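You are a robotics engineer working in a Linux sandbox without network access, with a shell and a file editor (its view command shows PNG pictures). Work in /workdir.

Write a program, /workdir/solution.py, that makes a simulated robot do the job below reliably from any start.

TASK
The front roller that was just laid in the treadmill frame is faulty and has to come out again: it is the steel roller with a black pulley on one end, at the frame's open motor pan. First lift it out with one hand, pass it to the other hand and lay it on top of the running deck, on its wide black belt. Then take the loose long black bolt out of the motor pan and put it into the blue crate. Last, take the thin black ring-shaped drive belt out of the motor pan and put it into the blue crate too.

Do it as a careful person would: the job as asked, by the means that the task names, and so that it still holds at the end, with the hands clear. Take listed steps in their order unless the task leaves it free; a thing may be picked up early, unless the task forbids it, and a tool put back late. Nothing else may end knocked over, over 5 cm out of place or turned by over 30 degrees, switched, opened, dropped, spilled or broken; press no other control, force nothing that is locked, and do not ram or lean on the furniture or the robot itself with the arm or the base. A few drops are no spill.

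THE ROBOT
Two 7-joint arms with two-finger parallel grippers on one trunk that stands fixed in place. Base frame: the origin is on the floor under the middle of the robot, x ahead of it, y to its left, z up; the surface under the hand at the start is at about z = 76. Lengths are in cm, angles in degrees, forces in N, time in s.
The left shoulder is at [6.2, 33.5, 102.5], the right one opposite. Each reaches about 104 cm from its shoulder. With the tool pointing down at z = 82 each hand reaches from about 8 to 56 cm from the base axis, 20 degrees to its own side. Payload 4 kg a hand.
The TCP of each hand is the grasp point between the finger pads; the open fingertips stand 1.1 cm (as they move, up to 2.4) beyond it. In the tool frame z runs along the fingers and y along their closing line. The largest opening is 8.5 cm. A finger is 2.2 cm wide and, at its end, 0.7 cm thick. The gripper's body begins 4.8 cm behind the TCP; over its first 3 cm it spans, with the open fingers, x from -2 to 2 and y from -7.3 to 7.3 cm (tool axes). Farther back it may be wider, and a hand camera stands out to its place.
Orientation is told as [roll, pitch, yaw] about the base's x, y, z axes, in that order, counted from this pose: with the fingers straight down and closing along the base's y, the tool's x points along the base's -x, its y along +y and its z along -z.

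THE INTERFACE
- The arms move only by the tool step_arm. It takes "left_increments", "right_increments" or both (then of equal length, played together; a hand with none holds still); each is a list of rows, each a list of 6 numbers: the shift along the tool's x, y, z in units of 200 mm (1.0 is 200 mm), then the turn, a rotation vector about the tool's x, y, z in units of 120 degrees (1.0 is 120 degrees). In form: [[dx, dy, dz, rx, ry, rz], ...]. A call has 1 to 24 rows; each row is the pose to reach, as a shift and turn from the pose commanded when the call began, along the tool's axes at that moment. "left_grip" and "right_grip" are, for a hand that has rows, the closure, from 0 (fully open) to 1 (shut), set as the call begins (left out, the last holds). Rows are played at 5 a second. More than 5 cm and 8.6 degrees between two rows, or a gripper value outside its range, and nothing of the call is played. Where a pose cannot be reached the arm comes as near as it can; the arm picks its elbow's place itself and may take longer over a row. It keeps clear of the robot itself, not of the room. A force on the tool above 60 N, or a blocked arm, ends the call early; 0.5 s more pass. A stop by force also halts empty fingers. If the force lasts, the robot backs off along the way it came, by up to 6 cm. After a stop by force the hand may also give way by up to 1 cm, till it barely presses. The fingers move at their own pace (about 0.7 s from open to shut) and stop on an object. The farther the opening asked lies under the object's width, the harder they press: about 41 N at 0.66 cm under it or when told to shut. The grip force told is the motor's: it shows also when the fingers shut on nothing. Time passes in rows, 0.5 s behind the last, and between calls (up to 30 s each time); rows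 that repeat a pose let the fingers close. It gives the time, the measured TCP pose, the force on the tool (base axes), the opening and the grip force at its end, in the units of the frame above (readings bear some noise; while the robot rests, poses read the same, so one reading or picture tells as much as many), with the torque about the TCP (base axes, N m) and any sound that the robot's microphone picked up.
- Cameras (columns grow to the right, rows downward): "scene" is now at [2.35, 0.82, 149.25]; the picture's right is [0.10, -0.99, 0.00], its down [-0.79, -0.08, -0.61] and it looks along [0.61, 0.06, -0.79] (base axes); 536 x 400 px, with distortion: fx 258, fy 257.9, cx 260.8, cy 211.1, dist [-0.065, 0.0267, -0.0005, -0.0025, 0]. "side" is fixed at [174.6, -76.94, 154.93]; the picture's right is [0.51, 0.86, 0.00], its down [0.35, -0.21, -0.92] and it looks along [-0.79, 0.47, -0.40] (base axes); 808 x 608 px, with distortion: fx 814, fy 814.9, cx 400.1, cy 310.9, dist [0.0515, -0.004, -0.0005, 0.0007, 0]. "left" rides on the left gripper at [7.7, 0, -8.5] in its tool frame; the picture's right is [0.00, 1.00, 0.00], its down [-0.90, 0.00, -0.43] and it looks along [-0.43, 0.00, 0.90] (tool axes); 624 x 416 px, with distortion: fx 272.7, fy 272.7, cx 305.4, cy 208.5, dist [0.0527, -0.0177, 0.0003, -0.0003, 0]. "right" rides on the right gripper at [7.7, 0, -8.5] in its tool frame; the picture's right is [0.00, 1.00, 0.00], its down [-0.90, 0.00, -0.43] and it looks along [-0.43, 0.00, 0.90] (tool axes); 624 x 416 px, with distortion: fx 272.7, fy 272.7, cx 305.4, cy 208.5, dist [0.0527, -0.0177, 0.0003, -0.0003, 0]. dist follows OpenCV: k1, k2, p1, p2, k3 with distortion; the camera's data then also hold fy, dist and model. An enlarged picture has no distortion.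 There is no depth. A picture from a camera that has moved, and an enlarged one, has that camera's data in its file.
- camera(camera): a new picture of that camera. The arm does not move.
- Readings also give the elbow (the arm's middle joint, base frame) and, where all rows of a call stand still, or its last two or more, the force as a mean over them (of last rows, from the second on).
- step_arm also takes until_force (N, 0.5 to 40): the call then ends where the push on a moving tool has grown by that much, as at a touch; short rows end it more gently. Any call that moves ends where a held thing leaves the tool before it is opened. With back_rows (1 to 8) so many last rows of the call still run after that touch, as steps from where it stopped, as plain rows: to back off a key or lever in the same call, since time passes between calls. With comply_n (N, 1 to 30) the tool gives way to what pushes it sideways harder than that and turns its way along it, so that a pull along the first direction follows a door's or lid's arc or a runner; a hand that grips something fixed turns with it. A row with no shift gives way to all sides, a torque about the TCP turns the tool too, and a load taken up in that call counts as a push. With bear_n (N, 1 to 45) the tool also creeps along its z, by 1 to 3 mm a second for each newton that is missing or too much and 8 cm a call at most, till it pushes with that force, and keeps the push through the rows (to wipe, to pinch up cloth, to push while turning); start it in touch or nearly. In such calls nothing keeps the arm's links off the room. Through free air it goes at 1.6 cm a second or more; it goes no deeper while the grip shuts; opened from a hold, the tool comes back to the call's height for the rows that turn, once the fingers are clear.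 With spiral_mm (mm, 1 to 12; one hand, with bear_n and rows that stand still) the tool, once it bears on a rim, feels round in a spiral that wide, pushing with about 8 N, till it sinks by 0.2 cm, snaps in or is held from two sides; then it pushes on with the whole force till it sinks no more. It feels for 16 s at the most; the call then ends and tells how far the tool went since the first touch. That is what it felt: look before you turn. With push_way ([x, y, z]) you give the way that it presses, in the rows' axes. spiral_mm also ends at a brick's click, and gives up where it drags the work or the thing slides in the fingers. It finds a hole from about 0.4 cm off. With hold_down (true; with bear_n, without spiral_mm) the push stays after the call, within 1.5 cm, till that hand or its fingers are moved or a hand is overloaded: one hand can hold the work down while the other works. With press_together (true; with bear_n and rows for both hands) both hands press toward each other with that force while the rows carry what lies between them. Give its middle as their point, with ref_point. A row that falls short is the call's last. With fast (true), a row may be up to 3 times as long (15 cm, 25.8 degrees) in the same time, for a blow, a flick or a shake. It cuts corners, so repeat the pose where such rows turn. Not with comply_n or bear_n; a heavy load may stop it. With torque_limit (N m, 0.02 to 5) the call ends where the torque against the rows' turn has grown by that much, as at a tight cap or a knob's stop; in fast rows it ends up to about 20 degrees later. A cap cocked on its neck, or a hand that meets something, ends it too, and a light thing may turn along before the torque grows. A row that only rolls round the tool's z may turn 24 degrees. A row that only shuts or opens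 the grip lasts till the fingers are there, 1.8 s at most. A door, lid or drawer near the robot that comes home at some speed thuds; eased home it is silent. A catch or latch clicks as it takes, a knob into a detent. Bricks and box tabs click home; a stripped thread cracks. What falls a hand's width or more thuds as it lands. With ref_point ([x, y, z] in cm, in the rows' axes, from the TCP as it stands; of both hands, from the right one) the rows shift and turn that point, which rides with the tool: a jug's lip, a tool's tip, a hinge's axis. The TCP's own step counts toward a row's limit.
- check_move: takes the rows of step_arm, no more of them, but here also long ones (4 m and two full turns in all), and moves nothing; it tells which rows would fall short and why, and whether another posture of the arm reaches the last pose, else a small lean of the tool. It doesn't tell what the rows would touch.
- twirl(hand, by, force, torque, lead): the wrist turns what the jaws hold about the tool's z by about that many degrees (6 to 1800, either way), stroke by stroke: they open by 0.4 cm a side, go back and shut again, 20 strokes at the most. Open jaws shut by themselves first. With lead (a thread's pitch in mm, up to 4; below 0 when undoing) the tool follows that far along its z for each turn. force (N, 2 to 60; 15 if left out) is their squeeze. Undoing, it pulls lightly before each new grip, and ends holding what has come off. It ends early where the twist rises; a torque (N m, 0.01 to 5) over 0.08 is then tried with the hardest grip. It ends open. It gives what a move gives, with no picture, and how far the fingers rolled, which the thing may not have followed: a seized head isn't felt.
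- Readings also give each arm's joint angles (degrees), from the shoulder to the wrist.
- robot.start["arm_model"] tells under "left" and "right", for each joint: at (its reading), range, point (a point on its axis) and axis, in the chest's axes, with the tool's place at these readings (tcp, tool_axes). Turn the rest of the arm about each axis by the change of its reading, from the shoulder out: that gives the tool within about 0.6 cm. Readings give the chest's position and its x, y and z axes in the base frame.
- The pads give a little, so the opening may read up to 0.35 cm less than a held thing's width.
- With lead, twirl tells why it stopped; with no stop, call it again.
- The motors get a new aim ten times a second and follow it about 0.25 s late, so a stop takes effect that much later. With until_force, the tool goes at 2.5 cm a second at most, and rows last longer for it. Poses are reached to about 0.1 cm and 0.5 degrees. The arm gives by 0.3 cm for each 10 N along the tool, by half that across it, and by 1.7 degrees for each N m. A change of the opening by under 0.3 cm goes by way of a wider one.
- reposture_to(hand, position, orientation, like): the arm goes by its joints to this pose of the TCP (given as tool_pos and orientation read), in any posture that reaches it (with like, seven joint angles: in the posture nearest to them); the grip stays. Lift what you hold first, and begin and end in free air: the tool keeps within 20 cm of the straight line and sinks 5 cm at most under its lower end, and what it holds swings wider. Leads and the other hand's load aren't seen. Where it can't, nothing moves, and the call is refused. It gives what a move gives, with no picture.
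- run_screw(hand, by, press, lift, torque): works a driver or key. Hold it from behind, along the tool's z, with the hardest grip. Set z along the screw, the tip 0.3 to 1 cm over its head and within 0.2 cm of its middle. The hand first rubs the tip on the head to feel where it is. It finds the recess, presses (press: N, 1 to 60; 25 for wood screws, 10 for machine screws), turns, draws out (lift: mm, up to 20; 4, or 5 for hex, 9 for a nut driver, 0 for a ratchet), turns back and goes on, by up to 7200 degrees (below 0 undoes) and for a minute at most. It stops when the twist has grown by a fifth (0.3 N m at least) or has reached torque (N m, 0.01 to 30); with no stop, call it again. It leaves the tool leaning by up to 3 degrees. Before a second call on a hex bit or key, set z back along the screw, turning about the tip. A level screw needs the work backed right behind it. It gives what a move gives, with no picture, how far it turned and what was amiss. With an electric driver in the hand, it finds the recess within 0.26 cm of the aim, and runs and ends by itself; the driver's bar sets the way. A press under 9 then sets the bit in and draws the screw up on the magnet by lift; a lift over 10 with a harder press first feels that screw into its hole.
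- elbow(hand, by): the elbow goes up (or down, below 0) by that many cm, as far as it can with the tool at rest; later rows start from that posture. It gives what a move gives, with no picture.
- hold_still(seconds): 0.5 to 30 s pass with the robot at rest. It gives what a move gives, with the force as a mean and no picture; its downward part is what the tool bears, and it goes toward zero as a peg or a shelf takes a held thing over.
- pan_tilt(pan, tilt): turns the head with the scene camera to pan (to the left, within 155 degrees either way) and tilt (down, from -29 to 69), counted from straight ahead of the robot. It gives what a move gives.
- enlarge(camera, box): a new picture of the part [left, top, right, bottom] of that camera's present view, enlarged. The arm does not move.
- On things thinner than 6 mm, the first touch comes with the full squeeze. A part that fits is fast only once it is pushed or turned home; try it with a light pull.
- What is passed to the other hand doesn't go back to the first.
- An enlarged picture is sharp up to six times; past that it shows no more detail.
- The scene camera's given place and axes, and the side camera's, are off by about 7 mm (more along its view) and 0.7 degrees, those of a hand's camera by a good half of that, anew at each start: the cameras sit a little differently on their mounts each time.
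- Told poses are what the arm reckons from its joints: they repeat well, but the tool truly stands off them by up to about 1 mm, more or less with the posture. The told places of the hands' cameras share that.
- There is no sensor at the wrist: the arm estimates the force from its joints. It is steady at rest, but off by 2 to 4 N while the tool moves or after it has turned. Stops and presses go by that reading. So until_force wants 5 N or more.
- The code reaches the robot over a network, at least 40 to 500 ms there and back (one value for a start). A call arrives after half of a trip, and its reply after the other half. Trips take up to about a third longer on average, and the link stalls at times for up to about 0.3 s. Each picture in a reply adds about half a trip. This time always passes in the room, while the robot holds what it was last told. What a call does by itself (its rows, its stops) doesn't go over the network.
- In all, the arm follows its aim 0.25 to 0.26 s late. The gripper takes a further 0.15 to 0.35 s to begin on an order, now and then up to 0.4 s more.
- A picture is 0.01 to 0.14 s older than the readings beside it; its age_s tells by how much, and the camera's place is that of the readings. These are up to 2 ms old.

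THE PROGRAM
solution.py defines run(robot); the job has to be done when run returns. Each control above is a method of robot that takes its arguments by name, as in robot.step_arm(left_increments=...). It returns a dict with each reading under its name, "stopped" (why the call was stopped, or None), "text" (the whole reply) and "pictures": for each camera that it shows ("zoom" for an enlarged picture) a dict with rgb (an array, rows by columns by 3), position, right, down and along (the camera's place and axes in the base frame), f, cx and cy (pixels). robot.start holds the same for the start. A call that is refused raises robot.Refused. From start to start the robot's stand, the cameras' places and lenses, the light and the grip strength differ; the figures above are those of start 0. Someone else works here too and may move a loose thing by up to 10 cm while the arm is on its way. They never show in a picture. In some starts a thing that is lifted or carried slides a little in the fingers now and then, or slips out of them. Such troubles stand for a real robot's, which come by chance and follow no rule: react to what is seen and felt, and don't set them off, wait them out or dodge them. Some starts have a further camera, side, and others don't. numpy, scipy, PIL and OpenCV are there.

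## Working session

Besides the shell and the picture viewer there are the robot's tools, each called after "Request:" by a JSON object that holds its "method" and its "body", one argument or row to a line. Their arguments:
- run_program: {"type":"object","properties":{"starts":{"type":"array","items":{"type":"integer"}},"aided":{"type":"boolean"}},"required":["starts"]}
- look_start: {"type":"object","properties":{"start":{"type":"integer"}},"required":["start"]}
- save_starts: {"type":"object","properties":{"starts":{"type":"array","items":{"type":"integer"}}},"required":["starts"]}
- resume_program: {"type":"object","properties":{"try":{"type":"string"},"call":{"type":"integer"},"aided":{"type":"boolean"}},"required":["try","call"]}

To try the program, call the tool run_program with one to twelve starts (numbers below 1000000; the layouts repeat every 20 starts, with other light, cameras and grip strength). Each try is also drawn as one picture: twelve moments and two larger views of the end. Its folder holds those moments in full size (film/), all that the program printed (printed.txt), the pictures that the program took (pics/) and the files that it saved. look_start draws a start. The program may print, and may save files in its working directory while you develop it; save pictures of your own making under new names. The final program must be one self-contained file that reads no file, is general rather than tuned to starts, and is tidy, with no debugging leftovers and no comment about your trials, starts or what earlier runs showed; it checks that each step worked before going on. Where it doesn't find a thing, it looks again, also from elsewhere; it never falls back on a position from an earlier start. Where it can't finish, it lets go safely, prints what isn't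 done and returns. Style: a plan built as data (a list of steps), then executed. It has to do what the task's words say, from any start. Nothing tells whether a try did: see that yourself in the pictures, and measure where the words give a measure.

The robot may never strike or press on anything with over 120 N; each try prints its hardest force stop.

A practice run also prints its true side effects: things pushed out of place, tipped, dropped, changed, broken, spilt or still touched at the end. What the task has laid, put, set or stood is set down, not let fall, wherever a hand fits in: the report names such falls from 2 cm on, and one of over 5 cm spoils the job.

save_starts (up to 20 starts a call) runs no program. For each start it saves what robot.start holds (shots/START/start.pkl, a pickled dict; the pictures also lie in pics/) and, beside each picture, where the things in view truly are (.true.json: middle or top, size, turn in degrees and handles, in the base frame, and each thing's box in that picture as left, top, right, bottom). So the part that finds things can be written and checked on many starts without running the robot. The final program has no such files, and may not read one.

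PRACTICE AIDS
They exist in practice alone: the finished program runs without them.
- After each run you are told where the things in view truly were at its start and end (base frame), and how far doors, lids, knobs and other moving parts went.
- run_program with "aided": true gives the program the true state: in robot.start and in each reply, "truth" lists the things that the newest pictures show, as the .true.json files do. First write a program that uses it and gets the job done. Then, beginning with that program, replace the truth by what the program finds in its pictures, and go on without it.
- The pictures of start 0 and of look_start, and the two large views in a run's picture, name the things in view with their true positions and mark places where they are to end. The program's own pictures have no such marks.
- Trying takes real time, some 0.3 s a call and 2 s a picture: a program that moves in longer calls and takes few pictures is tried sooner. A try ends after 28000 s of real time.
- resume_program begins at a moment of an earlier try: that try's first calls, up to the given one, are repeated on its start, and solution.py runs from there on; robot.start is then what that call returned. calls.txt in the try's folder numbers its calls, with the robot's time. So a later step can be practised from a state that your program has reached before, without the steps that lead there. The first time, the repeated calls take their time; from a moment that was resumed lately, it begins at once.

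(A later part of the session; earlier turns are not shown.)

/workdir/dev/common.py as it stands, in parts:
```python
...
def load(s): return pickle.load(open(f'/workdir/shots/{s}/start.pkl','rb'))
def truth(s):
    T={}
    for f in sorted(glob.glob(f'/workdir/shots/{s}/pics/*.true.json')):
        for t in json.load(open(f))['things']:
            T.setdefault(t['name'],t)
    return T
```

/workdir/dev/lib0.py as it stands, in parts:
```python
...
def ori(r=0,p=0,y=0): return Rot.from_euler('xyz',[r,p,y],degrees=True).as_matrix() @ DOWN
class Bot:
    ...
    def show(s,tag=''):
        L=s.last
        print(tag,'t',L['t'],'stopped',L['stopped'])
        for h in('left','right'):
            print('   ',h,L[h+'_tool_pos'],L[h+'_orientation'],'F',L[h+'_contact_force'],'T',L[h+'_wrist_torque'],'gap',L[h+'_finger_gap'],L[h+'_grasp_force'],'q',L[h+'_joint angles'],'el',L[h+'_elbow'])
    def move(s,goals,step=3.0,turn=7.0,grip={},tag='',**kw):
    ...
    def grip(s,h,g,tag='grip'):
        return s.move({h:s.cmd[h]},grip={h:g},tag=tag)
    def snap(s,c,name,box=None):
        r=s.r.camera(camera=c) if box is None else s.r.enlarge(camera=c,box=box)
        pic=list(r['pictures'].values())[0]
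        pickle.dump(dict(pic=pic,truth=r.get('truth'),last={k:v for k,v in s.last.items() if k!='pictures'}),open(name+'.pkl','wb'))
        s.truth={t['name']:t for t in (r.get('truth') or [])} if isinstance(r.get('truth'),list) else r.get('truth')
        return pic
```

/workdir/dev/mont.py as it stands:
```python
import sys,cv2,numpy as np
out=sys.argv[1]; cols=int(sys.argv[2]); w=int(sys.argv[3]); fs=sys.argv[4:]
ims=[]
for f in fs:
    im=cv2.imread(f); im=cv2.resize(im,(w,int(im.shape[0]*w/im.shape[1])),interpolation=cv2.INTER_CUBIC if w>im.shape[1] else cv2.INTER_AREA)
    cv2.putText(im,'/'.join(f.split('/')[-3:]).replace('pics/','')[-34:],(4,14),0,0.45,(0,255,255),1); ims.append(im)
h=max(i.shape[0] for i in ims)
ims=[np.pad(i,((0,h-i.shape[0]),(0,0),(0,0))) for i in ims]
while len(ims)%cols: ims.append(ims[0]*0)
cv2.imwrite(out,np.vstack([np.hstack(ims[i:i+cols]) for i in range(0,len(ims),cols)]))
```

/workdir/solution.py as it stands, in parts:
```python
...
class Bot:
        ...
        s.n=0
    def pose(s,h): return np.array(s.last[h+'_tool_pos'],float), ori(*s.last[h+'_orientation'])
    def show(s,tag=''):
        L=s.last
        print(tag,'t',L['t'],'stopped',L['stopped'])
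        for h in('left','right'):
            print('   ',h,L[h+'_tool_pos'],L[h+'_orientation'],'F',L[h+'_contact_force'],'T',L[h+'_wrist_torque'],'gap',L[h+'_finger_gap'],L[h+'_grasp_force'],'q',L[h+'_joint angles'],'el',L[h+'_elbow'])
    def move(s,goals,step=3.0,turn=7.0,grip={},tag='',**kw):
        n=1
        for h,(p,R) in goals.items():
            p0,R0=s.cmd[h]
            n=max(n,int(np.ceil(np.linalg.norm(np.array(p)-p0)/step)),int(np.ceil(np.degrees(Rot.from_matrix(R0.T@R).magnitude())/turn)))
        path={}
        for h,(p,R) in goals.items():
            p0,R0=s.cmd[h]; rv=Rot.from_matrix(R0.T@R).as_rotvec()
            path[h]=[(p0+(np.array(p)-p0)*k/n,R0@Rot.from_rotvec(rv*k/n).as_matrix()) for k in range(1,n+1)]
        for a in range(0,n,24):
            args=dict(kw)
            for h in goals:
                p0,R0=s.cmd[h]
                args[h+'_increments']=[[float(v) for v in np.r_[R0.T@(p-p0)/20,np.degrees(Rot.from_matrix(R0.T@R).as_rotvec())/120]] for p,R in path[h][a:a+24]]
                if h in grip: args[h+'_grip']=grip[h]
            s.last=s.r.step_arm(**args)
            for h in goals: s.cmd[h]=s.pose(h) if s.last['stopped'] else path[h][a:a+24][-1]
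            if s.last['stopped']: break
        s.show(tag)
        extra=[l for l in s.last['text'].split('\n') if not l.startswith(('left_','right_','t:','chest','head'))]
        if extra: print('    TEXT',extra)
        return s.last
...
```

View /workdir/dev/z.png

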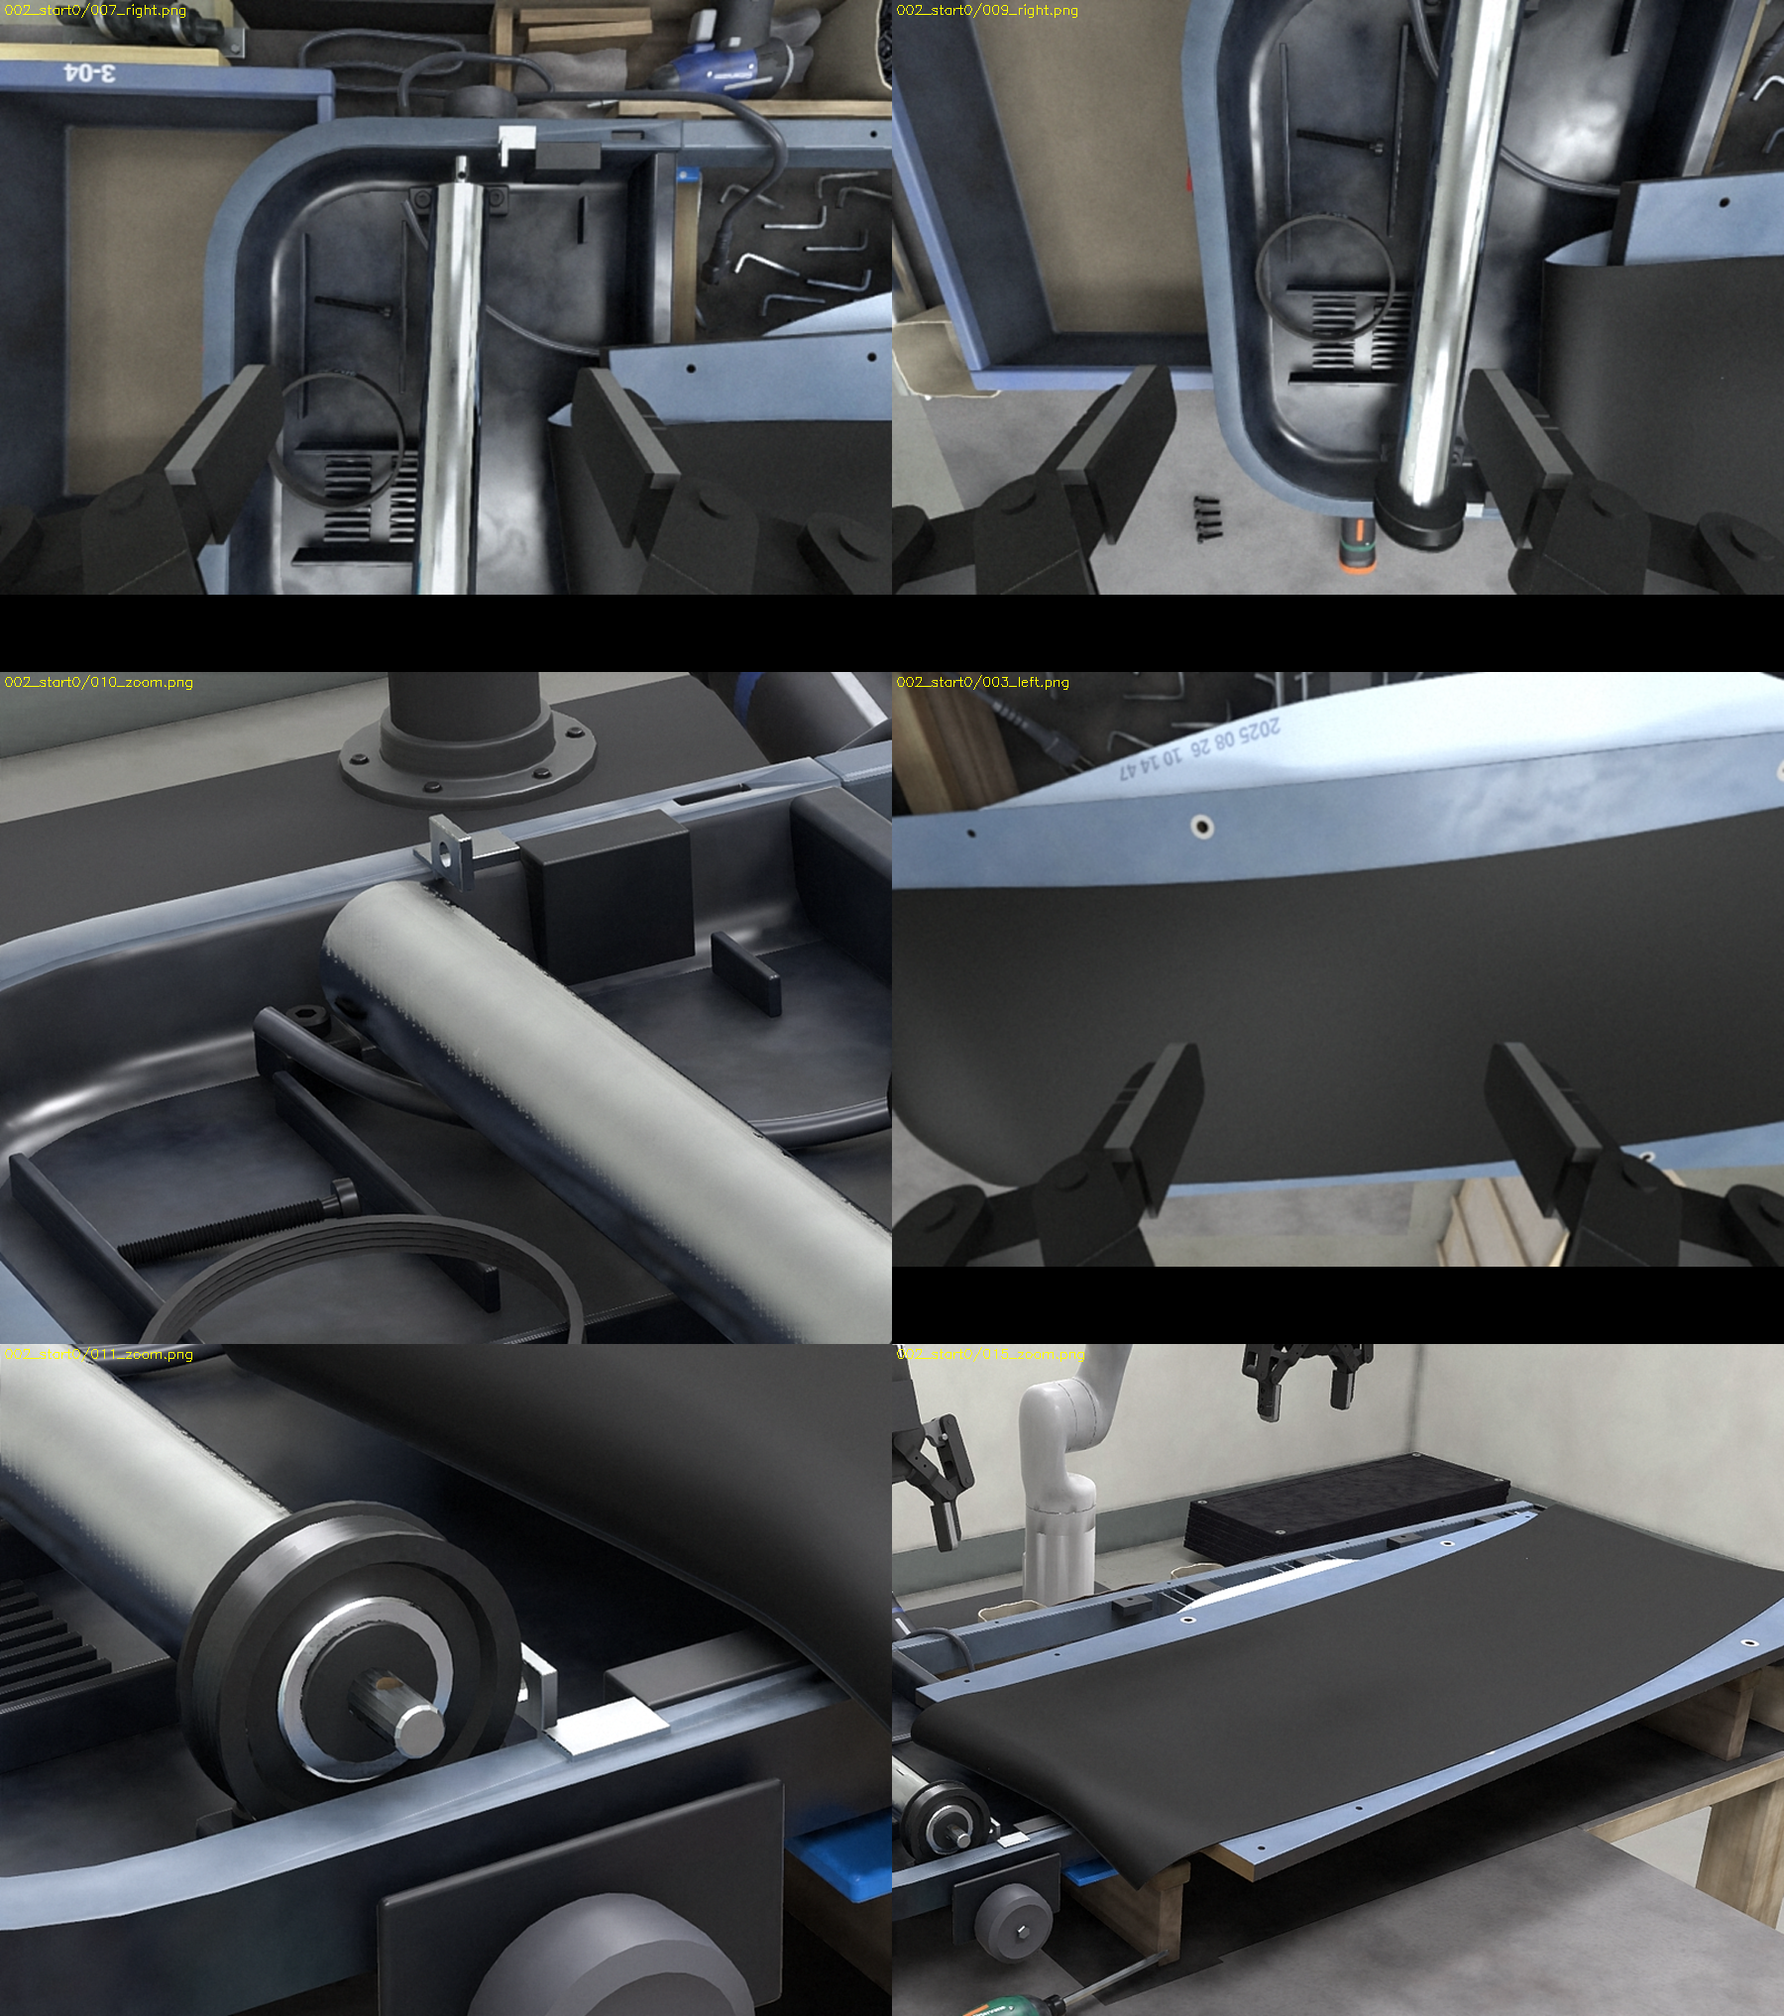

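```bash
cd /workdir; cat > dev/kin.py <<'E'
import numpy as np, pickle
from scipy.spatial.transform import Rotation as Rot
from lib0 import ori
D=pickle.load(open('/workdir/shots/0/start.pkl','rb')); M=D['arm_model']; CH=np.array(D['chest position'])
def fk(h,q):
    m=M[h]; R=np.eye(3); t=np.zeros(3); P=[];A=[]
    for i in range(7):
        p=np.array(m['point'][i]); a=np.array(m['axis'][i]); P.append(R@p+t+CH); A.append(R@a)
        Ri=Rot.from_rotvec(a*np.radians(q[i]-m['at'][i])).as_matrix()
        t=R@(p-Ri@p)+t; R=R@Ri
    return R@np.array(m['tcp'])+t+CH, R@np.array(m['tool_axes']).T, np.array(P), np.array(A)
def ik(h,p,R,q0):
    q=np.array(q0,float); rg=np.array(M[h]['range'])
    for it in range(200):
        pp,RR,P,A=fk(h,q)
        e=np.r_[(p-pp)/30,Rot.from_matrix(R@RR.T).as_rotvec()]
        if np.linalg.norm(e)<1e-3: break
        J=np.vstack([np.cross(A,pp-P).T/30,A.T])
        dq=J.T@np.linalg.solve(J@J.T+1e-3*np.eye(6),e); dq*=min(1,0.15/np.abs(dq).max())
        q=np.clip(q+np.degrees(dq),rg[:,0],rg[:,1])
    return q.round(0),round(float(np.linalg.norm(e)),3)
if __name__=='__main__':
    for s in range(20):
        d=pickle.load(open(f'/workdir/shots/{s}/start.pkl','rb')); print(s,d['left_joint angles'],d['right_joint angles'])
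    q0=[0,30,0,60,0,90,0]
    for p in ([50,-25,110],[60,-25,110],[66,-28,105],[66,-13,105],[66,-13,91],[70,-13,105],[75,-20,100],[78,-20,88],[60,-55,79],[45,-55,79]):
        print(p,ik('right',np.array(p),ori(0,0,180),q0),ik('right',np.array(p),ori(0,25,180),q0))
    for x in (50,60):
      for roll in (45,60,90):
        for yaw in (0,180):
            Rr=Rot.from_euler('x',roll,degrees=True).as_matrix()@ori(0,0,yaw); Rl=Rot.from_euler('x',-roll,degrees=True).as_matrix()@ori(0,0,yaw)
            print(x,roll,yaw,ik('right',np.array([x,0,104]),Rr,[0,30,0,60,0,90,0 if yaw else 120]),ik('left',np.array([x,0,104]),Rl,[0,30,0,60,0,90,0 if yaw else 120]))
E
cd dev; python3 kin.py; cd ..
cat dev/lib0.py > solution.py; cat >> solution.py <<'E'
def run(robot):
    b=Bot(robot)
    b.move({'right':([52,-30,112],ori(0,0,90)),'left':([55,25,115],ori(0,0,20))})
    b.move({'right':([58,-26,112],ori(0,25,180))})
    b.snap('right','a')
    R=ori(0,5,178)
    b.move({'right':([59.4,-22.7,101],R)})
    b.snap('right','b')
    b.move({'right':([60.4,-22.75,90.6],R)},step=1.5,until_force=10)
    b.last=robot.hold_still(seconds=1); b.show('still')
    b.snap('right','c')
    b.grip('right',1)
    b.move({'right':([60.4,-22.75,101],R)},step=1)
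    b.last=robot.hold_still(seconds=1); b.show('still')
    b.snap('right','d'); print(b.truth.get('front roller'))
    b.last=robot.hold_still(seconds=10); b.show('still')
    b.snap('side','e',[200,150,500,400]); print(b.truth.get('front roller'))
E
```

```text
0 [27.1, 38.2, -11.1, 37.8, 7.0, 104.3, 145.9] [28.1, 16.5, 64.2, 77.3, -14.9, 95.1, -146.3]
1 [29.1, 39.6, -10.4, 43.3, 6.6, 97.6, 143.7] [104.6, -31.4, 54.2, 86.9, 26.8, 110.5, 135.2]
2 [29.3, 39.8, -10.5, 42.8, 6.8, 97.8, 143.5] [-14.6, -1.0, 1.8, 81.5, 0.0, 99.5, -163.5]
3 [28.7, 38.5, -9.3, 45.0, 5.8, 96.7, 144.7] [110.4, -26.4, 67.0, 91.0, 24.5, 99.1, 138.4]
4 [30.8, 42.8, -12.8, 32.6, 8.9, 105.0, 142.2] [109.8, -32.0, 72.4, 83.4, 31.5, 105.0, 148.6]
5 [34.4, 44.7, -7.3, 33.2, 5.2, 102.3, 141.5] [35.6, 14.9, 68.4, 80.0, -13.9, 94.2, -149.0]
6 [35.6, 30.6, -6.3, 40.5, 3.3, 109.1, 140.1] [104.9, -17.5, 70.9, 79.2, 17.2, 106.0, 150.0]
7 [26.3, 37.3, -11.5, 42.3, 7.0, 100.9, 145.8] [30.7, 16.5, 69.1, 82.3, -15.3, 91.6, -142.8]
8 [33.8, 26.4, -3.8, 48.8, 1.8, 104.8, 143.3] [6.6, 8.7, 37.3, 80.4, -5.3, 92.7, -149.8]
9 [30.3, 39.1, -6.6, 43.8, 4.2, 97.4, 145.1] [52.0, 13.8, 90.9, 82.1, -13.9, 97.9, -143.0]
10 [17.7, 22.0, -21.7, 73.9, 8.0, 85.5, 141.5] [-33.7, 22.6, -77.9, 83.4, 21.9, 91.6, 137.3]
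11 [26.6, 25.3, -15.3, 54.5, 6.6, 100.9, 140.7] [37.3, 13.3, 73.8, 78.6, -12.9, 97.5, -145.7]
12 [30.9, 29.3, -15.4, 48.4, 7.6, 103.0, 137.4] [108.5, -29.0, 78.5, 89.3, 28.5, 96.0, 151.8]
13 [34.4, 43.3, -4.6, 35.6, 3.4, 101.0, 142.9] [104.9, -27.5, 58.1, 83.0, 24.8, 110.5, 139.2]
14 [53.6, 22.5, 8.4, 67.1, -3.2, 90.5, 134.2] [112.2, -33.3, 72.2, 83.2, 32.8, 105.3, 146.5]
15 [35.2, 34.2, -15.2, 35.2, 9.1, 111.3, 135.5] [-10.4, 0.3, 3.0, 82.7, 0.1, 97.1, -166.7]
16 [49.0, 23.3, 0.2, 63.2, -0.1, 93.5, 131.2] [83.8, -17.5, 57.5, 87.9, 15.0, 101.4, 155.4]
17 [22.9, 36.8, -17.7, 49.2, 10.5, 95.1, 143.7] [22.0, 13.8, 53.9, 78.4, -11.1, 93.3, -149.5]
18 [16.3, 21.8, -24.1, 69.1, 8.8, 90.9, 141.3] [-43.2, 18.9, -83.6, 76.0, 19.2, 101.1, 143.8]
19 [35.5, 26.7, -0.7, 47.7, 0.2, 105.6, 143.9] [34.2, 20.5, 74.9, 84.5, -19.7, 89.8, -140.3]
[50, -25, 110] (array([  9.,  19.,  -2.,  74.,   1.,  87., -11.]), 0.0) (array([ 10.,   2.,  -4., 100.,   8.,  54., -18.]), 0.0)
[60, -25, 110] (array([ 8., 34., -1., 50.,  0., 96., -8.]), 0.001) (array([ 10.,  15.,  -1.,  85.,   6.,  56., -13.]), 0.0)
[66, -28, 105] (array([ 5., 43.,  0., 41., -0., 95., -5.]), 0.0) (array([ 6., 24.,  0., 81.,  3., 50., -7.]), 0.0)
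[66, -13, 105] (array([ 18.,  51.,  -0.,  27.,   0., 102., -18.]), 0.0) (array([ 24.,  29.,   2.,  73.,  10.,  56., -27.]), 0.0)
[66, -13, 91] (array([ 18.,  51.,  -1.,  52.,   1.,  77., -19.]), 0.0) (array([ 26.,  36.,   6.,  88.,  11.,  34., -30.]), 0.0)
[70, -13, 105] (array([ 15.,  65.,  44.,   2., -47., 117., -22.]), 0.221) (array([ 22.,  34.,   2.,  64.,   9.,  59., -24.]), 0.0)
[75, -20, 100] (array([  6.,  72.,  43.,   2., -48., 117., -19.]), 0.427) (array([ 14.,  39.,   2.,  63.,   5.,  53., -15.]), 0.0)
[78, -20, 88] (array([  8.,  79.,  44.,   2., -46., 106., -15.]), 0.29) (array([ 14.,  50.,   3.,  66.,   4.,  40., -15.]), 0.0)
[60, -55, 79] (array([-22.,  52.,   1.,  75.,  -1.,  54.,  23.]), 0.0) (array([-38.,  45., -14., 102., -10.,  12.,  39.]), 0.001)
[45, -55, 79] (array([-29.,  39.,   1., 105.,  -2.,  36.,  31.]), 0.0) (array([-60.,  39., -27., 126., -16.,  -1.,  57.]), 0.0)
50 45 0 (array([-13.,  31., -42.,  92., -29.,  49., 175.]), 0.001) (array([-13.,  31., -42.,  92., -29.,  49., 175.]), 0.001)
50 45 180 (array([  1.,  26., -19.,  93., -43.,  55.,   6.]), 0.0) (array([  1.,  26., -19.,  93., -43.,  55.,   6.]), 0.0)
50 60 0 (array([-32.,  49., -70.,  99., -18.,  35., 175.]), 0.001) (array([-32.,  49., -70.,  99., -18.,  35., 175.]), 0.001)
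50 60 180 (array([ -9.,  31., -25., 100., -61.,  55.,  27.]), 0.0) (array([ -9.,  31., -25., 100., -61.,  55.,  27.]), 0.0)
50 90 0 (array([-38.,  91., -92., 106.,   5.,  22., 175.]), 0.001) (array([-38.,  91., -92., 106.,   5.,  22., 175.]), 0.001)
50 90 180 (array([-19.,  51., -33., 107., -81.,  66.,  62.]), 0.0) (array([-19.,  51., -33., 107., -81.,  66.,  62.]), 0.0)
60 45 0 (array([ -4.,  41., -30.,  71., -27.,  60., 174.]), 0.0) (array([ -4.,  41., -30.,  71., -27.,  60., 174.]), 0.0)
60 45 180 (array([  2.,  38., -17.,  71., -37.,  64.,  -0.]), 0.0) (array([  2.,  38., -17.,  71., -37.,  64.,  -0.]), 0.0)
60 60 0 (array([-22.,  54., -60.,  78., -17.,  48., 175.]), 0.001) (array([-22.,  54., -60.,  78., -17.,  48., 175.]), 0.001)
60 60 180 (array([ -7.,  42., -24.,  79., -51.,  60.,  17.]), 0.0) (array([ -7.,  42., -24.,  79., -51.,  60.,  17.]), 0.0)
60 90 0 (array([-32.,  92., -93.,  85.,   6.,  37., 175.]), 0.001) (array([-32.,  92., -93.,  85.,   6.,  37., 175.]), 0.001)
60 90 180 (array([-17.,  59., -35.,  86., -72.,  66.,  46.]), 0.001) (array([-17.,  59., -35.,  86., -72.,  66.,  46.]), 0.001)
```

Request:
{"method": "run_program", "body": {
  "starts": [0],
  "aided": true
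}}

```text
start 0: the program ran to its end; ended at 34 s after 14 calls; force stops 0; side effects: front roller is still touched; picture: runs/003_start0/film.png
truly, at the start (base frame, cm): front roller middle [58.4, -22.7, 90.9], turned -92.0 degrees; running deck middle [68.3, 35.0, 91.2], turned -85.0 degrees; roller bolt middle [48.5, -30.1, 87.3], turned 0.0 degrees; blue parts crate middle [49.8, -47.2, 80.9], turned -90.0 degrees; drive belt middle [58.3, -31.0, 88.5], turned -90.0 degrees; red mains switch middle [50.9, -39.9, 88.7], turned to -12.0 degrees (shut -12.0, open 12.0); treadmill base frame middle [57.2, 23.5, 87.9], turned -90.0 degrees; motor pan screw middle [40.6, -24.8, 88.0], turned -90.0 degrees; loose motor cable middle [47.7, -19.4, 87.7]; treadmill plug middle [44.0, 2.9, 79.4], turned -145.0 degrees; motor pan screw middle [40.4, -19.5, 88.0], turned -90.0 degrees; black hex key middle [48.2, 3.8, 76.2], turned 28.0 degrees; black hex key middle [48.3, 12.6, 76.2], turned -96.0 degrees; black hex key middle [44.7, 9.9, 76.2], turned -112.0 degrees; black hex key middle [49.3, 15.6, 76.2], turned 82.0 degrees; running belt middle [65.0, 35.0, 91.1], its own corners [[44.1, 83.4, 91.6], [56.1, -15.3, 89.2], [87.9, -12.9, 89.2], [76.1, 87.5, 91.8]], 100% lying open
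truly, at the end (base frame, cm): front roller middle [58.3, -22.7, 100.9], turned -92.0 degrees; running deck middle [68.3, 35.0, 91.2], turned -85.0 degrees; roller bolt middle [48.5, -30.1, 87.3], turned 0.0 degrees; blue parts crate middle [49.8, -47.2, 80.9], turned -90.0 degrees; drive belt middle [63.3, -28.2, 88.9], turned -27.0 degrees; loose motor cable middle [47.7, -19.4, 87.7]; motor pan screw middle [74.4, -24.8, 88.0], turned -90.0 degrees; motor pan screw middle [74.6, -19.5, 88.0], turned -90.0 degrees; red mains switch middle [50.9, -39.9, 88.7], turned to -12.0 degrees (shut -12.0, open 12.0); motor pan screw middle [40.6, -24.8, 88.0], turned -90.0 degrees; motor pan screw middle [40.4, -19.5, 88.0], turned -90.0 degrees; far transport wheel middle [81.7, -20.5, 85.3], turned to 0.0 degrees (shut 0.0, open 360.0); running belt middle [65.0, 35.0, 91.1], its own corners [[44.1, 83.4, 91.6], [56.1, -15.3, 89.2], [87.9, -12.9, 89.2], [76.1, 87.5, 91.8]], 100% lying open; treadmill base frame middle [57.2, 23.5, 87.9], turned -90.0 degrees; near transport wheel middle [33.3, -20.5, 85.3], turned to 0.0 degrees (shut 0.0, open 360.0); green cordless driver bit middle [84.7, -16.1, 78.7], turned to -0.0 degrees (shut 0.0, open 360.0)
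truly, parts that move: red mains switch turns from -12 (shut) to 12 (open) degrees: -12 at the start, -12 to -12 on the way, -12 at the end; near transport wheel turns from 0 (shut) to 360 (open) degrees: 0 at the start, 0 to 0 on the way, 0 at the end; far transport wheel turns from 0 (shut) to 360 (open) degrees: 0 at the start, 0 to 0 on the way, 0 at the end; green cordless driver bit turns from 0 (shut) to 360 (open) degrees: -0 at the start, -0 to -0 on the way, -0 at the end; green cordless driver direction switch slides from -4 (shut) to 4 (open) mm: 4 at the start, 4 to 4 on the way, 4 at the end
] T [0.06, -0.27, 0.01] gap 8.51 0.1 q [22.5, 37.0, 19.1, 82.4, -12.3, 57.6, -3.2] el [29.8, -23.78, 135.9]
    TEXT ["right joints allow a turn about the tool's z of: [200.0, -230.0]"]
still t 15.6 stopped None
    left [54.96, 25.0, 115.0] [0.0, -0.1, 19.9] F [1.3, -0.7, 1.3] T [0.0, 0.13, -0.04] gap 8.51 0.0 q [5.2, 26.6, -7.9, 53.0, 3.7, 100.5, 148.5] el [24.8, 31.79, 140.1]
    right [60.41, -22.74, 90.58] [0.2, 5.1, 178.2] F [-1.1, 0.0, 0.5] T [0.03, -0.23, -0.03] gap 8.51 0.0 q [22.5, 37.0, 19.1, 82.4, -12.3, 57.6, -3.2] el [29.81, -23.79, 135.97]
grip t 17.5 stopped None
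    left [54.95, 25.0, 115.0] [0.0, -0.2, 19.9] F [2.0, 0.1, 1.1] T [-0.11, 0.2, 0.0] gap 8.51 0.0 q [5.2, 26.6, -7.9, 53.0, 3.7, 100.5, 148.5] el [24.8, 31.79, 140.1]
    right [60.6, -22.81, 91.04] [0.2, 5.3, 178.2] F [2.0, -1.9, 5.1] T [-0.04, -0.09, 0.23] gap 4.16 40.9 q [22.5, 36.8, 19.2, 81.8, -12.2, 58.2, -3.2] el [29.7, -23.79, 136.0]
    TEXT ["right joints allow a turn about the tool's z of: [200.0, -230.0]"]
 t 21.1 stopped None
    left [54.99, 24.99, 114.98] [0.0, -0.1, 19.9] F [1.2, -0.4, 1.4] T [-0.02, 0.06, -0.03] gap 8.51 0.0 q [5.2, 26.6, -7.9, 53.0, 3.7, 100.5, 148.5] el [24.8, 31.79, 140.1]
    right [60.47, -22.8, 100.98] [0.0, 4.9, 178.2] F [0.7, -0.5, -15.3] T [0.02, 0.03, -0.11] gap 4.16 41.1 q [22.1, 32.0, 19.7, 70.9, -10.1, 73.9, -5.0] el [27.01, -25.09, 138.11]
    TEXT ["right joints allow a turn about the tool's z of: [200.0, -220.0]"]
still t 22.9 stopped None
    left [54.99, 24.99, 114.98] [0.0, -0.1, 19.9] F [1.3, -0.3, 1.3] T [-0.03, 0.1, -0.02] gap 8.51 0.0 q [5.2, 26.6, -7.9, 53.0, 3.7, 100.5, 148.5] el [24.8, 31.79, 140.1]
    right [60.46, -22.8, 100.94] [0.0, 4.9, 178.2] F [1.6, -0.6, -14.1] T [0.08, 0.15, -0.18] gap 4.16 41.0 q [22.1, 32.0, 19.7, 71.0, -10.1, 73.9, -5.0] el [27.01, -25.09, 138.11]
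{'name': 'front roller', 'centre': [58.3, -22.7, 100.9], 'size': [7.2, 41.2, 7.2], 'yaw': -92.0, 'tilt': 4, 'foot_top_z': [95.9, 105.8]}
still t 34.0 stopped None
    left [54.99, 24.99, 114.98] [0.0, -0.1, 19.9] F [0.7, -0.1, 0.1] T [-0.11, 0.08, -0.05] gap 8.51 0.0 q [5.2, 26.6, -7.9, 53.0, 3.7, 100.5, 148.5] el [24.8, 31.79, 140.1]
    right [60.46, -22.8, 100.94] [0.0, 4.9, 178.2] F [-0.1, -0.4, -13.2] T [0.09, -0.04, -0.12] gap 4.16 40.8 q [22.1, 32.0, 19.7, 71.0, -10.1, 73.9, -5.0] el [27.01, -25.09, 138.11]
{'name': 'front roller', 'centre': [58.3, -22.7, 100.9], 'size': [7.2, 41.2, 7.2], 'yaw': -92.0, 'tilt': 4, 'foot_top_z': [95.9, 105.8]}
```

```bash
cd /workdir; P=runs/003_start0; ls $P/pics/*.png; cat $P/calls.txt; python3 -c "
import pickle
for n in 'abcde':
    d=pickle.load(open('$P/'+n+'.pkl','rb')); print(n,[ (t['centre'],t['yaw'],t['tilt']) for t in d['truth'] if t['name']=='drive belt'])
"; python3 dev/mont.py dev/z.png 2 700 $(ls $P/pics/*.png | grep -v 000_ | sed -n '1p;2p;3p;5p')
```

```text
runs/003_start0/pics/000_left.png
runs/003_start0/pics/000_right.png
runs/003_start0/pics/000_scene.png
runs/003_start0/pics/000_side.png
runs/003_start0/pics/004_right.png
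runs/003_start0/pics/006_right.png
runs/003_start0/pics/010_right.png
runs/003_start0/pics/015_right.png
runs/003_start0/pics/018_zoom.png
1 3.3 s step_arm
2 6.8 s step_arm
3 7.1 s camera
4 8.7 s step_arm
5 8.9 s camera
6 13.9 s step_arm
7 15.6 s hold_still
8 15.8 s camera
9 17.5 s step_arm
10 21.1 s step_arm
11 22.9 s hold_still
12 23.1 s camera
13 34.0 s hold_still
14 34.2 s enlarge
a [([58.3, -31.0, 88.5], -90.0, 9)]
b [([58.3, -31.0, 88.5], -90.0, 9)]
c [([58.3, -31.0, 88.5], -90.0, 9)]
d [([63.3, -28.2, 88.9], -27.0, 0)]
e [([63.3, -28.2, 88.9], -27.0, 0)]
```

View /workdir/dev/z.png

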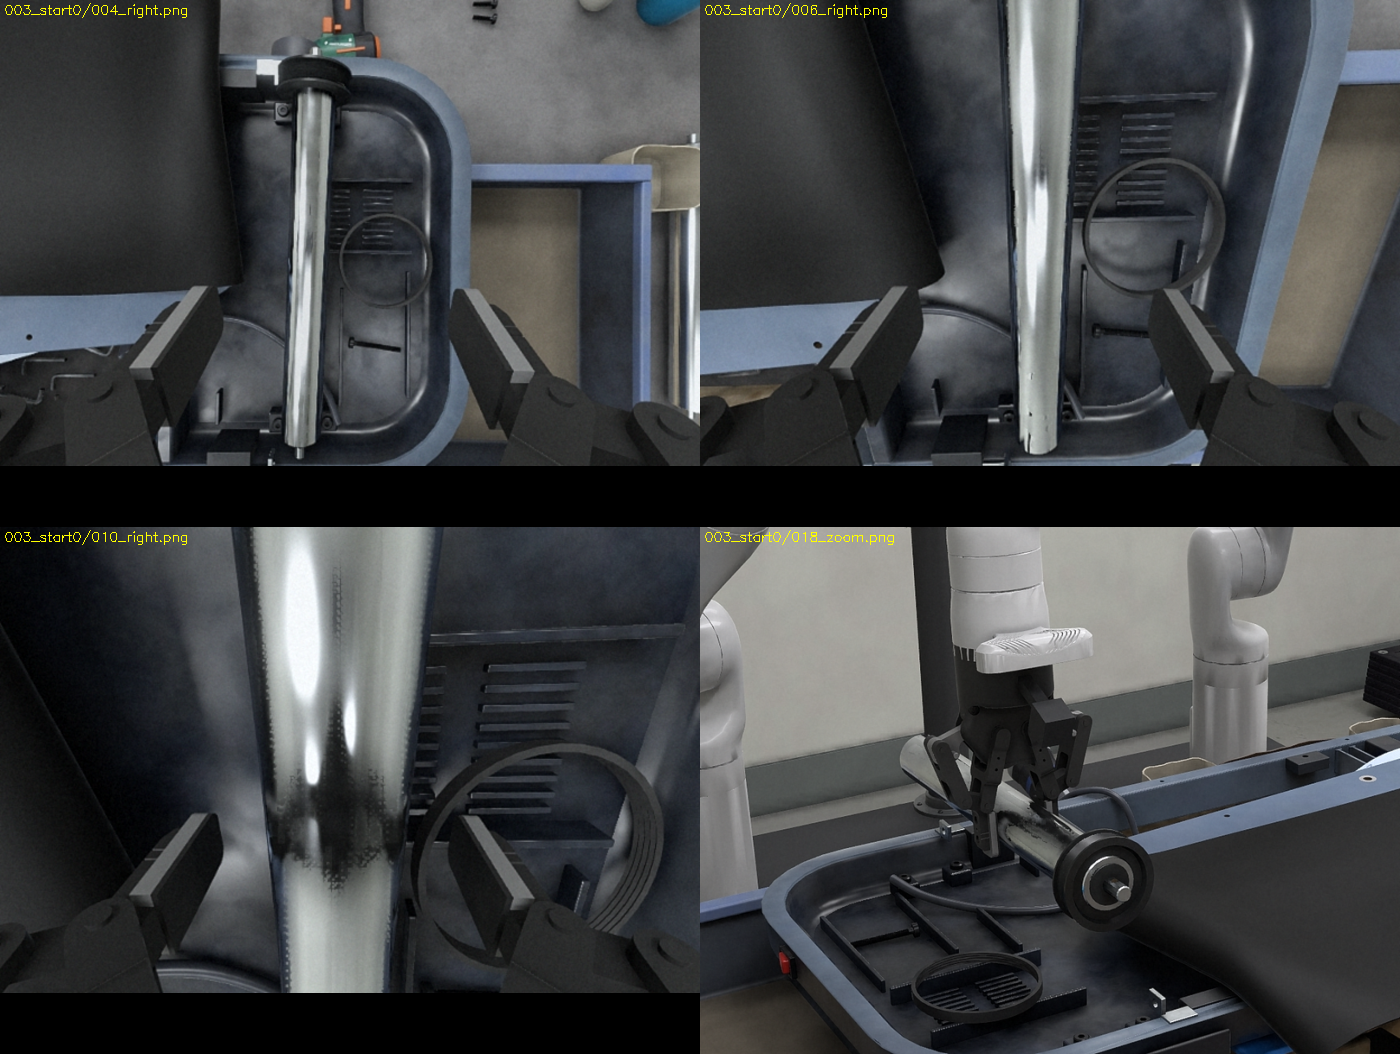

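```bash
cd /workdir; cat > dev/lib1.py <<'E'
import numpy as np, cv2, pickle
from scipy.spatial.transform import Rotation as Rot
DOWN = np.diag([-1.0, 1.0, -1.0]); UP=np.array([0,0,1.])
def ori(r=0,p=0,y=0): return Rot.from_euler('xyz',[r,p,y],degrees=True).as_matrix() @ DOWN
def turn(axis,deg): return Rot.from_rotvec(np.radians(deg)*np.asarray(axis,float)).as_matrix()
def split(R):
    ax=np.cross(-UP,R[:,2]); s=np.linalg.norm(ax)
    lean=ax/max(s,1e-9)*np.degrees(np.arctan2(s,-R[2,2]))
    F=turn(-lean,1)@R@DOWN
    return np.r_[lean[:2],np.degrees(np.arctan2(F[1,0],F[0,0]))%360]
def join(a): return turn([a[0],a[1],0],1)@turn(UP,a[2])@DOWN
def campose(c,yaw=180,pitch=25.5):
    R=ori(0,pitch,yaw); return np.array(c,float)-R@[7.7,0,-8.5],R
class Bot:
    def __init__(s, robot):
        s.r=robot; s.last=robot.start; s.T={}; s.n=0; s.upd(robot.start)
    def upd(s,r):
        for t in r.get('truth') or []: s.T[t['name']]=t
    def c(s,n): return np.array(s.T[n]['centre'])
    def pose(s,h): return np.array(s.last[h+'_tool_pos'],float), ori(*s.last[h+'_orientation'])
    def show(s,tag='',hs=('left','right')):
        L=s.last
        for h in hs:
            print(tag,L['t'],L['stopped'],h[0],L[h+'_tool_pos'],L[h+'_orientation'],'F',L[h+'_contact_force'],'T',L[h+'_wrist_torque'],'gap',L[h+'_finger_gap'],L[h+'_grasp_force'],'q',[int(v) for v in L[h+'_joint angles']])
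        extra=[l for l in s.last['text'].split('\n') if not l.startswith(('left_','right_','t:','chest','head','left joints','right joints'))]
        if extra: print('    TEXT',extra)
    def move(s,goals,step=3.0,grip={},tag='',**kw):
        n=1; ends={}
        for h,(p,R) in goals.items():
            p0,R0=s.pose(h); a0=split(R0); a1=split(R)
            near=180+s.last[h+'_joint angles'][6]*(1 if h=='right' else -1)
            a0[2]+=360*round((near-a0[2])/360)
            ends[h]=np.r_[p0,a0],np.r_[p,a1]
            n=max(n,int(np.ceil(np.linalg.norm(p-p0)/step)),int(np.ceil(np.linalg.norm(a1-a0)/(step*1.7))))
        u=np.linspace(0,1,n+1); u=u*u*(3-2*u)
        for a in range(0,n,24):
            args=dict(kw)
            for h,(e0,e1) in ends.items():
                P=[e0+(e1-e0)*k for k in u[a:a+25]]
                p0,R0=P[0][:3],join(P[0][3:])
                args[h+'_increments']=[[float(v) for v in np.r_[R0.T@(q[:3]-p0)/20,np.degrees(Rot.from_matrix(R0.T@join(q[3:])).as_rotvec())/120]] for q in P[1:]]
                if h in grip: args[h+'_grip']=grip[h]
            s.last=s.r.step_arm(**args)
            if s.last['stopped']: break
        s.show(tag,goals)
        return s.last
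    def grip(s,h,gap,tag='grip'):
        return s.move({h:s.pose(h)},grip={h:1-gap/8.5},tag=tag)
    def repost(s,h,p,R):
        o=Rot.from_matrix(R@DOWN).as_euler('xyz',degrees=True)
        s.last=s.r.reposture_to(hand=h,position=[float(v) for v in p],orientation=[float(v) for v in o],like=[0,15,0,75,0,65,0]); s.show('repost',[h])
    def snap(s,c,name,box=None):
        r=s.r.camera(camera=c) if box is None else s.r.enlarge(camera=c,box=box)
        pic=list(r['pictures'].values())[0]; s.upd(r); s.n+=1
        pic=dict(pic); pic['png']=cv2.imencode('.png',pic.pop('rgb'))[1]
        pickle.dump(dict(pic=pic,cam=c,truth=dict(s.T),last={k:v for k,v in s.last.items() if k not in('pictures','truth')}),open(f'{s.n:02d}_{name}.pkl','wb'))
        return pic
    def tell(s,*names):
        for n in names: t=s.T[n]; print('   TRUE',n,t['centre'],t['yaw'],t['tilt'],t['foot_top_z'])
E
cat > dev/aided1.py <<'E'
def run(robot):
    b=Bot(robot); A=np.array
    b.repost('left',*campose([60,30,132])); b.repost('right',*campose([58,-30,132]))
    b.snap('left','deck'); b.snap('right','survey'); b.snap('scene','scene')
    c=b.c('front roller'); ax=ori(0,4.5,178)[:,0]
    g=c+ax*4.5+[0,0,0.3]; R=ori(0,4.5,178)
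    b.move({'right':(g+[0,0,8],R)},grip={'right':1-6.5/8.5})
    b.move({'right':(g,R)},step=1,until_force=10)
    b.grip('right',0)
    b.move({'right':(g+[0,0,10],R)},step=1)
    b.snap('right','held'); b.tell('front roller','drive belt')
    H=A([68,3,101.]); X=A([1.,0,0])
    Rr=turn(X,50)@ori(0,0,180); Rl=turn(X,-50)@ori(0,0,180)
    L=H-X*4.5
    b.move({'right':(H,Rr),'left':(L-Rl[:,2]*12,Rl)},step=2)
    b.snap('right','held'); b.snap('left','hand'); b.snap('scene','scene'); b.tell('front roller')
    for sep in (3,3.5,4,4.5,5,6):
        p0,R0=b.pose('left'); print(sep,robot.check_move(left_increments=[[float(v) for v in np.r_[R0.T@(H-X*sep-p0)/20,0,0,0]]])['text'])
    b.move({'left':(L,Rl)},step=1,until_force=10)
    b.snap('side','hand',[300,100,650,400])
    b.grip('left',0); b.show('both')
    b.grip('right',8.5); b.show('both')
    b.move({'right':(H-Rr[:,2]*12,Rr)},step=1.5)
    b.snap('left','held'); b.tell('front roller')
    D=b.c('running deck')+[-3.3,0,0]; D[2]=101
    Rd=ori(0,0,187)
    b.move({'left':(D,Rd),'right':campose([c[0],c[1]-6,117])},step=2)
    b.snap('left','held'); b.tell('front roller')
    b.move({'left':(D-[0,0,9],Rd)},step=0.4,until_force=14)
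    b.snap('left','held'); b.tell('front roller')
    b.grip('left',6)
    b.move({'left':(D+[0,0,3],Rd)},step=1.5)
    b.snap('left','laid'); b.tell('front roller')
    for i in range(3):
        robot.hold_still(seconds=5); b.snap('side','laid'); b.tell('front roller')
E
cat dev/lib1.py dev/aided1.py > solution.py
```

```text
(no output)
```

Request:
{"method": "run_program", "body": {
  "starts": [0],
  "aided": true
}}

```text
start 0: the program ran to its end; ended at 81 s after 39 calls; force stops 0; side effects: none; picture: runs/004_start0/film.png
truly, at the start (base frame, cm): front roller middle [58.4, -22.7, 90.9], turned -92.0 degrees; running deck middle [68.3, 35.0, 91.2], turned -85.0 degrees; roller bolt middle [48.5, -30.1, 87.3], turned 0.0 degrees; blue parts crate middle [49.8, -47.2, 80.9], turned -90.0 degrees; drive belt middle [58.3, -31.0, 88.5], turned -90.0 degrees; red mains switch middle [50.9, -39.9, 88.7], turned to -12.0 degrees (shut -12.0, open 12.0); treadmill base frame middle [57.2, 23.5, 87.9], turned -90.0 degrees; motor pan screw middle [40.6, -24.8, 88.0], turned -90.0 degrees; loose motor cable middle [47.7, -19.4, 87.7]; treadmill plug middle [44.0, 2.9, 79.4], turned -145.0 degrees; motor pan screw middle [40.4, -19.5, 88.0], turned -90.0 degrees; black hex key middle [48.2, 3.8, 76.2], turned 28.0 degrees; black hex key middle [48.3, 12.6, 76.2], turned -96.0 degrees; black hex key middle [44.7, 9.9, 76.2], turned -112.0 degrees; black hex key middle [49.3, 15.6, 76.2], turned 82.0 degrees; running belt middle [65.0, 35.0, 91.1], its own corners [[44.1, 83.4, 91.6], [56.1, -15.3, 89.2], [87.9, -12.9, 89.2], [76.1, 87.5, 91.8]], 100% lying open
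truly, at the end (base frame, cm): front roller middle [64.9, 34.8, 95.2], turned 87.0 degrees; running deck middle [68.3, 35.0, 91.2], turned -85.0 degrees; roller bolt middle [48.5, -30.1, 87.3], turned 0.0 degrees; blue parts crate middle [49.8, -47.2, 80.9], turned -90.0 degrees; drive belt middle [58.3, -31.0, 88.5], turned -90.0 degrees; running belt middle [65.0, 35.0, 91.1], its own corners [[44.1, 83.4, 91.6], [56.0, -15.3, 89.3], [87.9, -12.9, 89.2], [76.1, 87.5, 91.8]], 100% lying open; red mains switch middle [50.9, -39.9, 88.7], turned to -12.0 degrees (shut -12.0, open 12.0); loose motor cable middle [47.7, -19.4, 87.7]; motor pan screw middle [40.6, -24.8, 88.0], turned -90.0 degrees; motor pan screw middle [40.4, -19.5, 88.0], turned -90.0 degrees; treadmill base frame middle [57.2, 23.5, 87.9], turned -90.0 degrees; motor pan screw middle [74.4, -24.8, 88.0], turned -90.0 degrees; motor pan screw middle [74.6, -19.5, 88.0], turned -90.0 degrees; near transport wheel middle [33.3, -20.5, 85.3], turned to 0.0 degrees (shut 0.0, open 360.0); black hex key middle [48.4, 29.5, 76.2], turned 103.0 degrees; far transport wheel middle [81.7, -20.5, 85.3], turned to 0.0 degrees (shut 0.0, open 360.0)
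truly, parts that move: red mains switch turns from -12 (shut) to 12 (open) degrees: -12 at the start, -12 to -12 on the way, -12 at the end; near transport wheel turns from 0 (shut) to 360 (open) degrees: 0 at the start, 0 to 0 on the way, 0 at the end; far transport wheel turns from 0 (shut) to 360 (open) degrees: 0 at the start, 0 to 0 on the way, 0 at the end; green cordless driver bit turns from 0 (shut) to 360 (open) degrees: -0 at the start, -0 to -0 on the way, -0 at the end; green cordless driver direction switch slides from -4 (shut) to 4 (open) mm: 4 at the start, 4 to 4 on the way, 4 at the end; green cordless driver trigger slides from 0 (shut) to 7 (open) mm: -0 at the start, -0 to -0 on the way, -0 at the end
63.54, 3.14, 100.87] [50.0, -0.3, -179.9] F [-0.5, 3.0, -2.6] T [-0.22, -0.04, 0.1] gap 4.13 40.6 q [0, 44, -10, 69, -46, 67, 10]
both 44.7 None l [63.54, 3.14, 100.87] [50.0, -0.3, -179.9] F [-0.5, 3.0, -2.6] T [-0.22, -0.04, 0.1] gap 4.13 40.6 q [0, 44, -10, 69, -46, 67, 10]
both 44.7 None r [67.88, 2.89, 101.13] [-49.6, -0.6, -179.7] F [-1.2, -1.3, -8.7] T [-0.35, -0.17, -0.27] gap 4.16 40.1 q [0, 54, -28, 51, -27, 65, -6]
grip 47.1 None r [67.81, 3.09, 100.95] [-49.8, -0.1, -179.6] F [-1.0, 1.1, 2.8] T [-0.32, 0.05, 0.07] gap 8.51 0.1 q [0, 54, -28, 52, -27, 64, -5]
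both 47.1 None l [63.46, 2.91, 100.59] [50.1, -0.7, 180.0] F [0.1, -1.2, -8.7] T [-0.1, 0.22, -0.02] gap 4.13 40.7 q [0, 44, -10, 69, -46, 67, 10]
both 47.1 None r [67.81, 3.09, 100.95] [-49.8, -0.1, -179.6] F [-1.0, 1.1, 2.8] T [-0.32, 0.05, 0.07] gap 8.51 0.1 q [0, 54, -28, 52, -27, 64, -5]
 49.6 None r [68.03, -6.28, 108.71] [-49.8, -0.1, 179.9] F [-0.3, 1.6, -0.2] T [-0.08, 0.28, -0.08] gap 8.51 0.1 q [-7, 49, -28, 47, -27, 78, -6]
   TRUE front roller [63.2, 2.9, 100.6] -91.0 47 [95.3, 106.0]
 54.1 None l [65.05, 35.06, 100.73] [0.4, -0.2, -173.1] F [1.3, -2.0, -10.4] T [0.13, 0.38, -0.14] gap 4.08 39.4 q [2, 41, 11, 53, -8, 86, 0]
 54.1 None r [55.08, -28.58, 105.93] [-0.1, 25.4, 179.8] F [-0.9, -0.8, -1.2] T [0.16, -0.03, 0.08] gap 8.51 0.0 q [-4, 9, -13, 99, 7, 46, -12]
   TRUE front roller [64.8, 35.0, 100.8] 127.0 100 [94.7, 107.0]
 58.9 stopped in row 18 (left hand): the force on the tool changed by as much as was asked; the commanded pose now lies on the row's line, as far along as the tool got l [65.14, 35.06, 95.17] [-0.1, 1.5, -173.1] F [-3.1, -0.3, 0.4] T [0.32, -0.5, 0.06] gap 4.08 39.5 q [3, 41, 11, 63, -7, 74, 0]
    TEXT ["stopped in row 18 (left hand): the force on the tool changed by as much as was asked; the commanded pose now lies on the row's line, as far along as the tool got"]
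   TRUE front roller [64.9, 35.0, 95.2] 84.0 101 [90.0, 100.4]
grip 60.8 None l [65.06, 35.07, 95.19] [-0.1, 1.0, -173.1] F [-1.6, 0.6, -0.4] T [0.02, -0.25, 0.17] gap 6.05 0.1 q [3, 41, 11, 62, -7, 75, 0]
 62.7 None l [64.99, 35.03, 103.91] [-0.1, 0.1, -172.6] F [-2.4, 2.1, 0.6] T [-0.17, -0.34, 0.0] gap 6.05 0.0 q [2, 40, 11, 48, -7, 91, -1]
   TRUE front roller [64.9, 34.8, 95.2] 87.0 105 [89.8, 100.5]
   TRUE front roller [64.9, 34.8, 95.2] 87.0 105 [89.8, 100.5]
   TRUE front roller [64.9, 34.8, 95.2] 87.0 105 [89.8, 100.5]
   TRUE front roller [64.9, 34.8, 95.2] 87.0 105 [89.8, 100.5]
```

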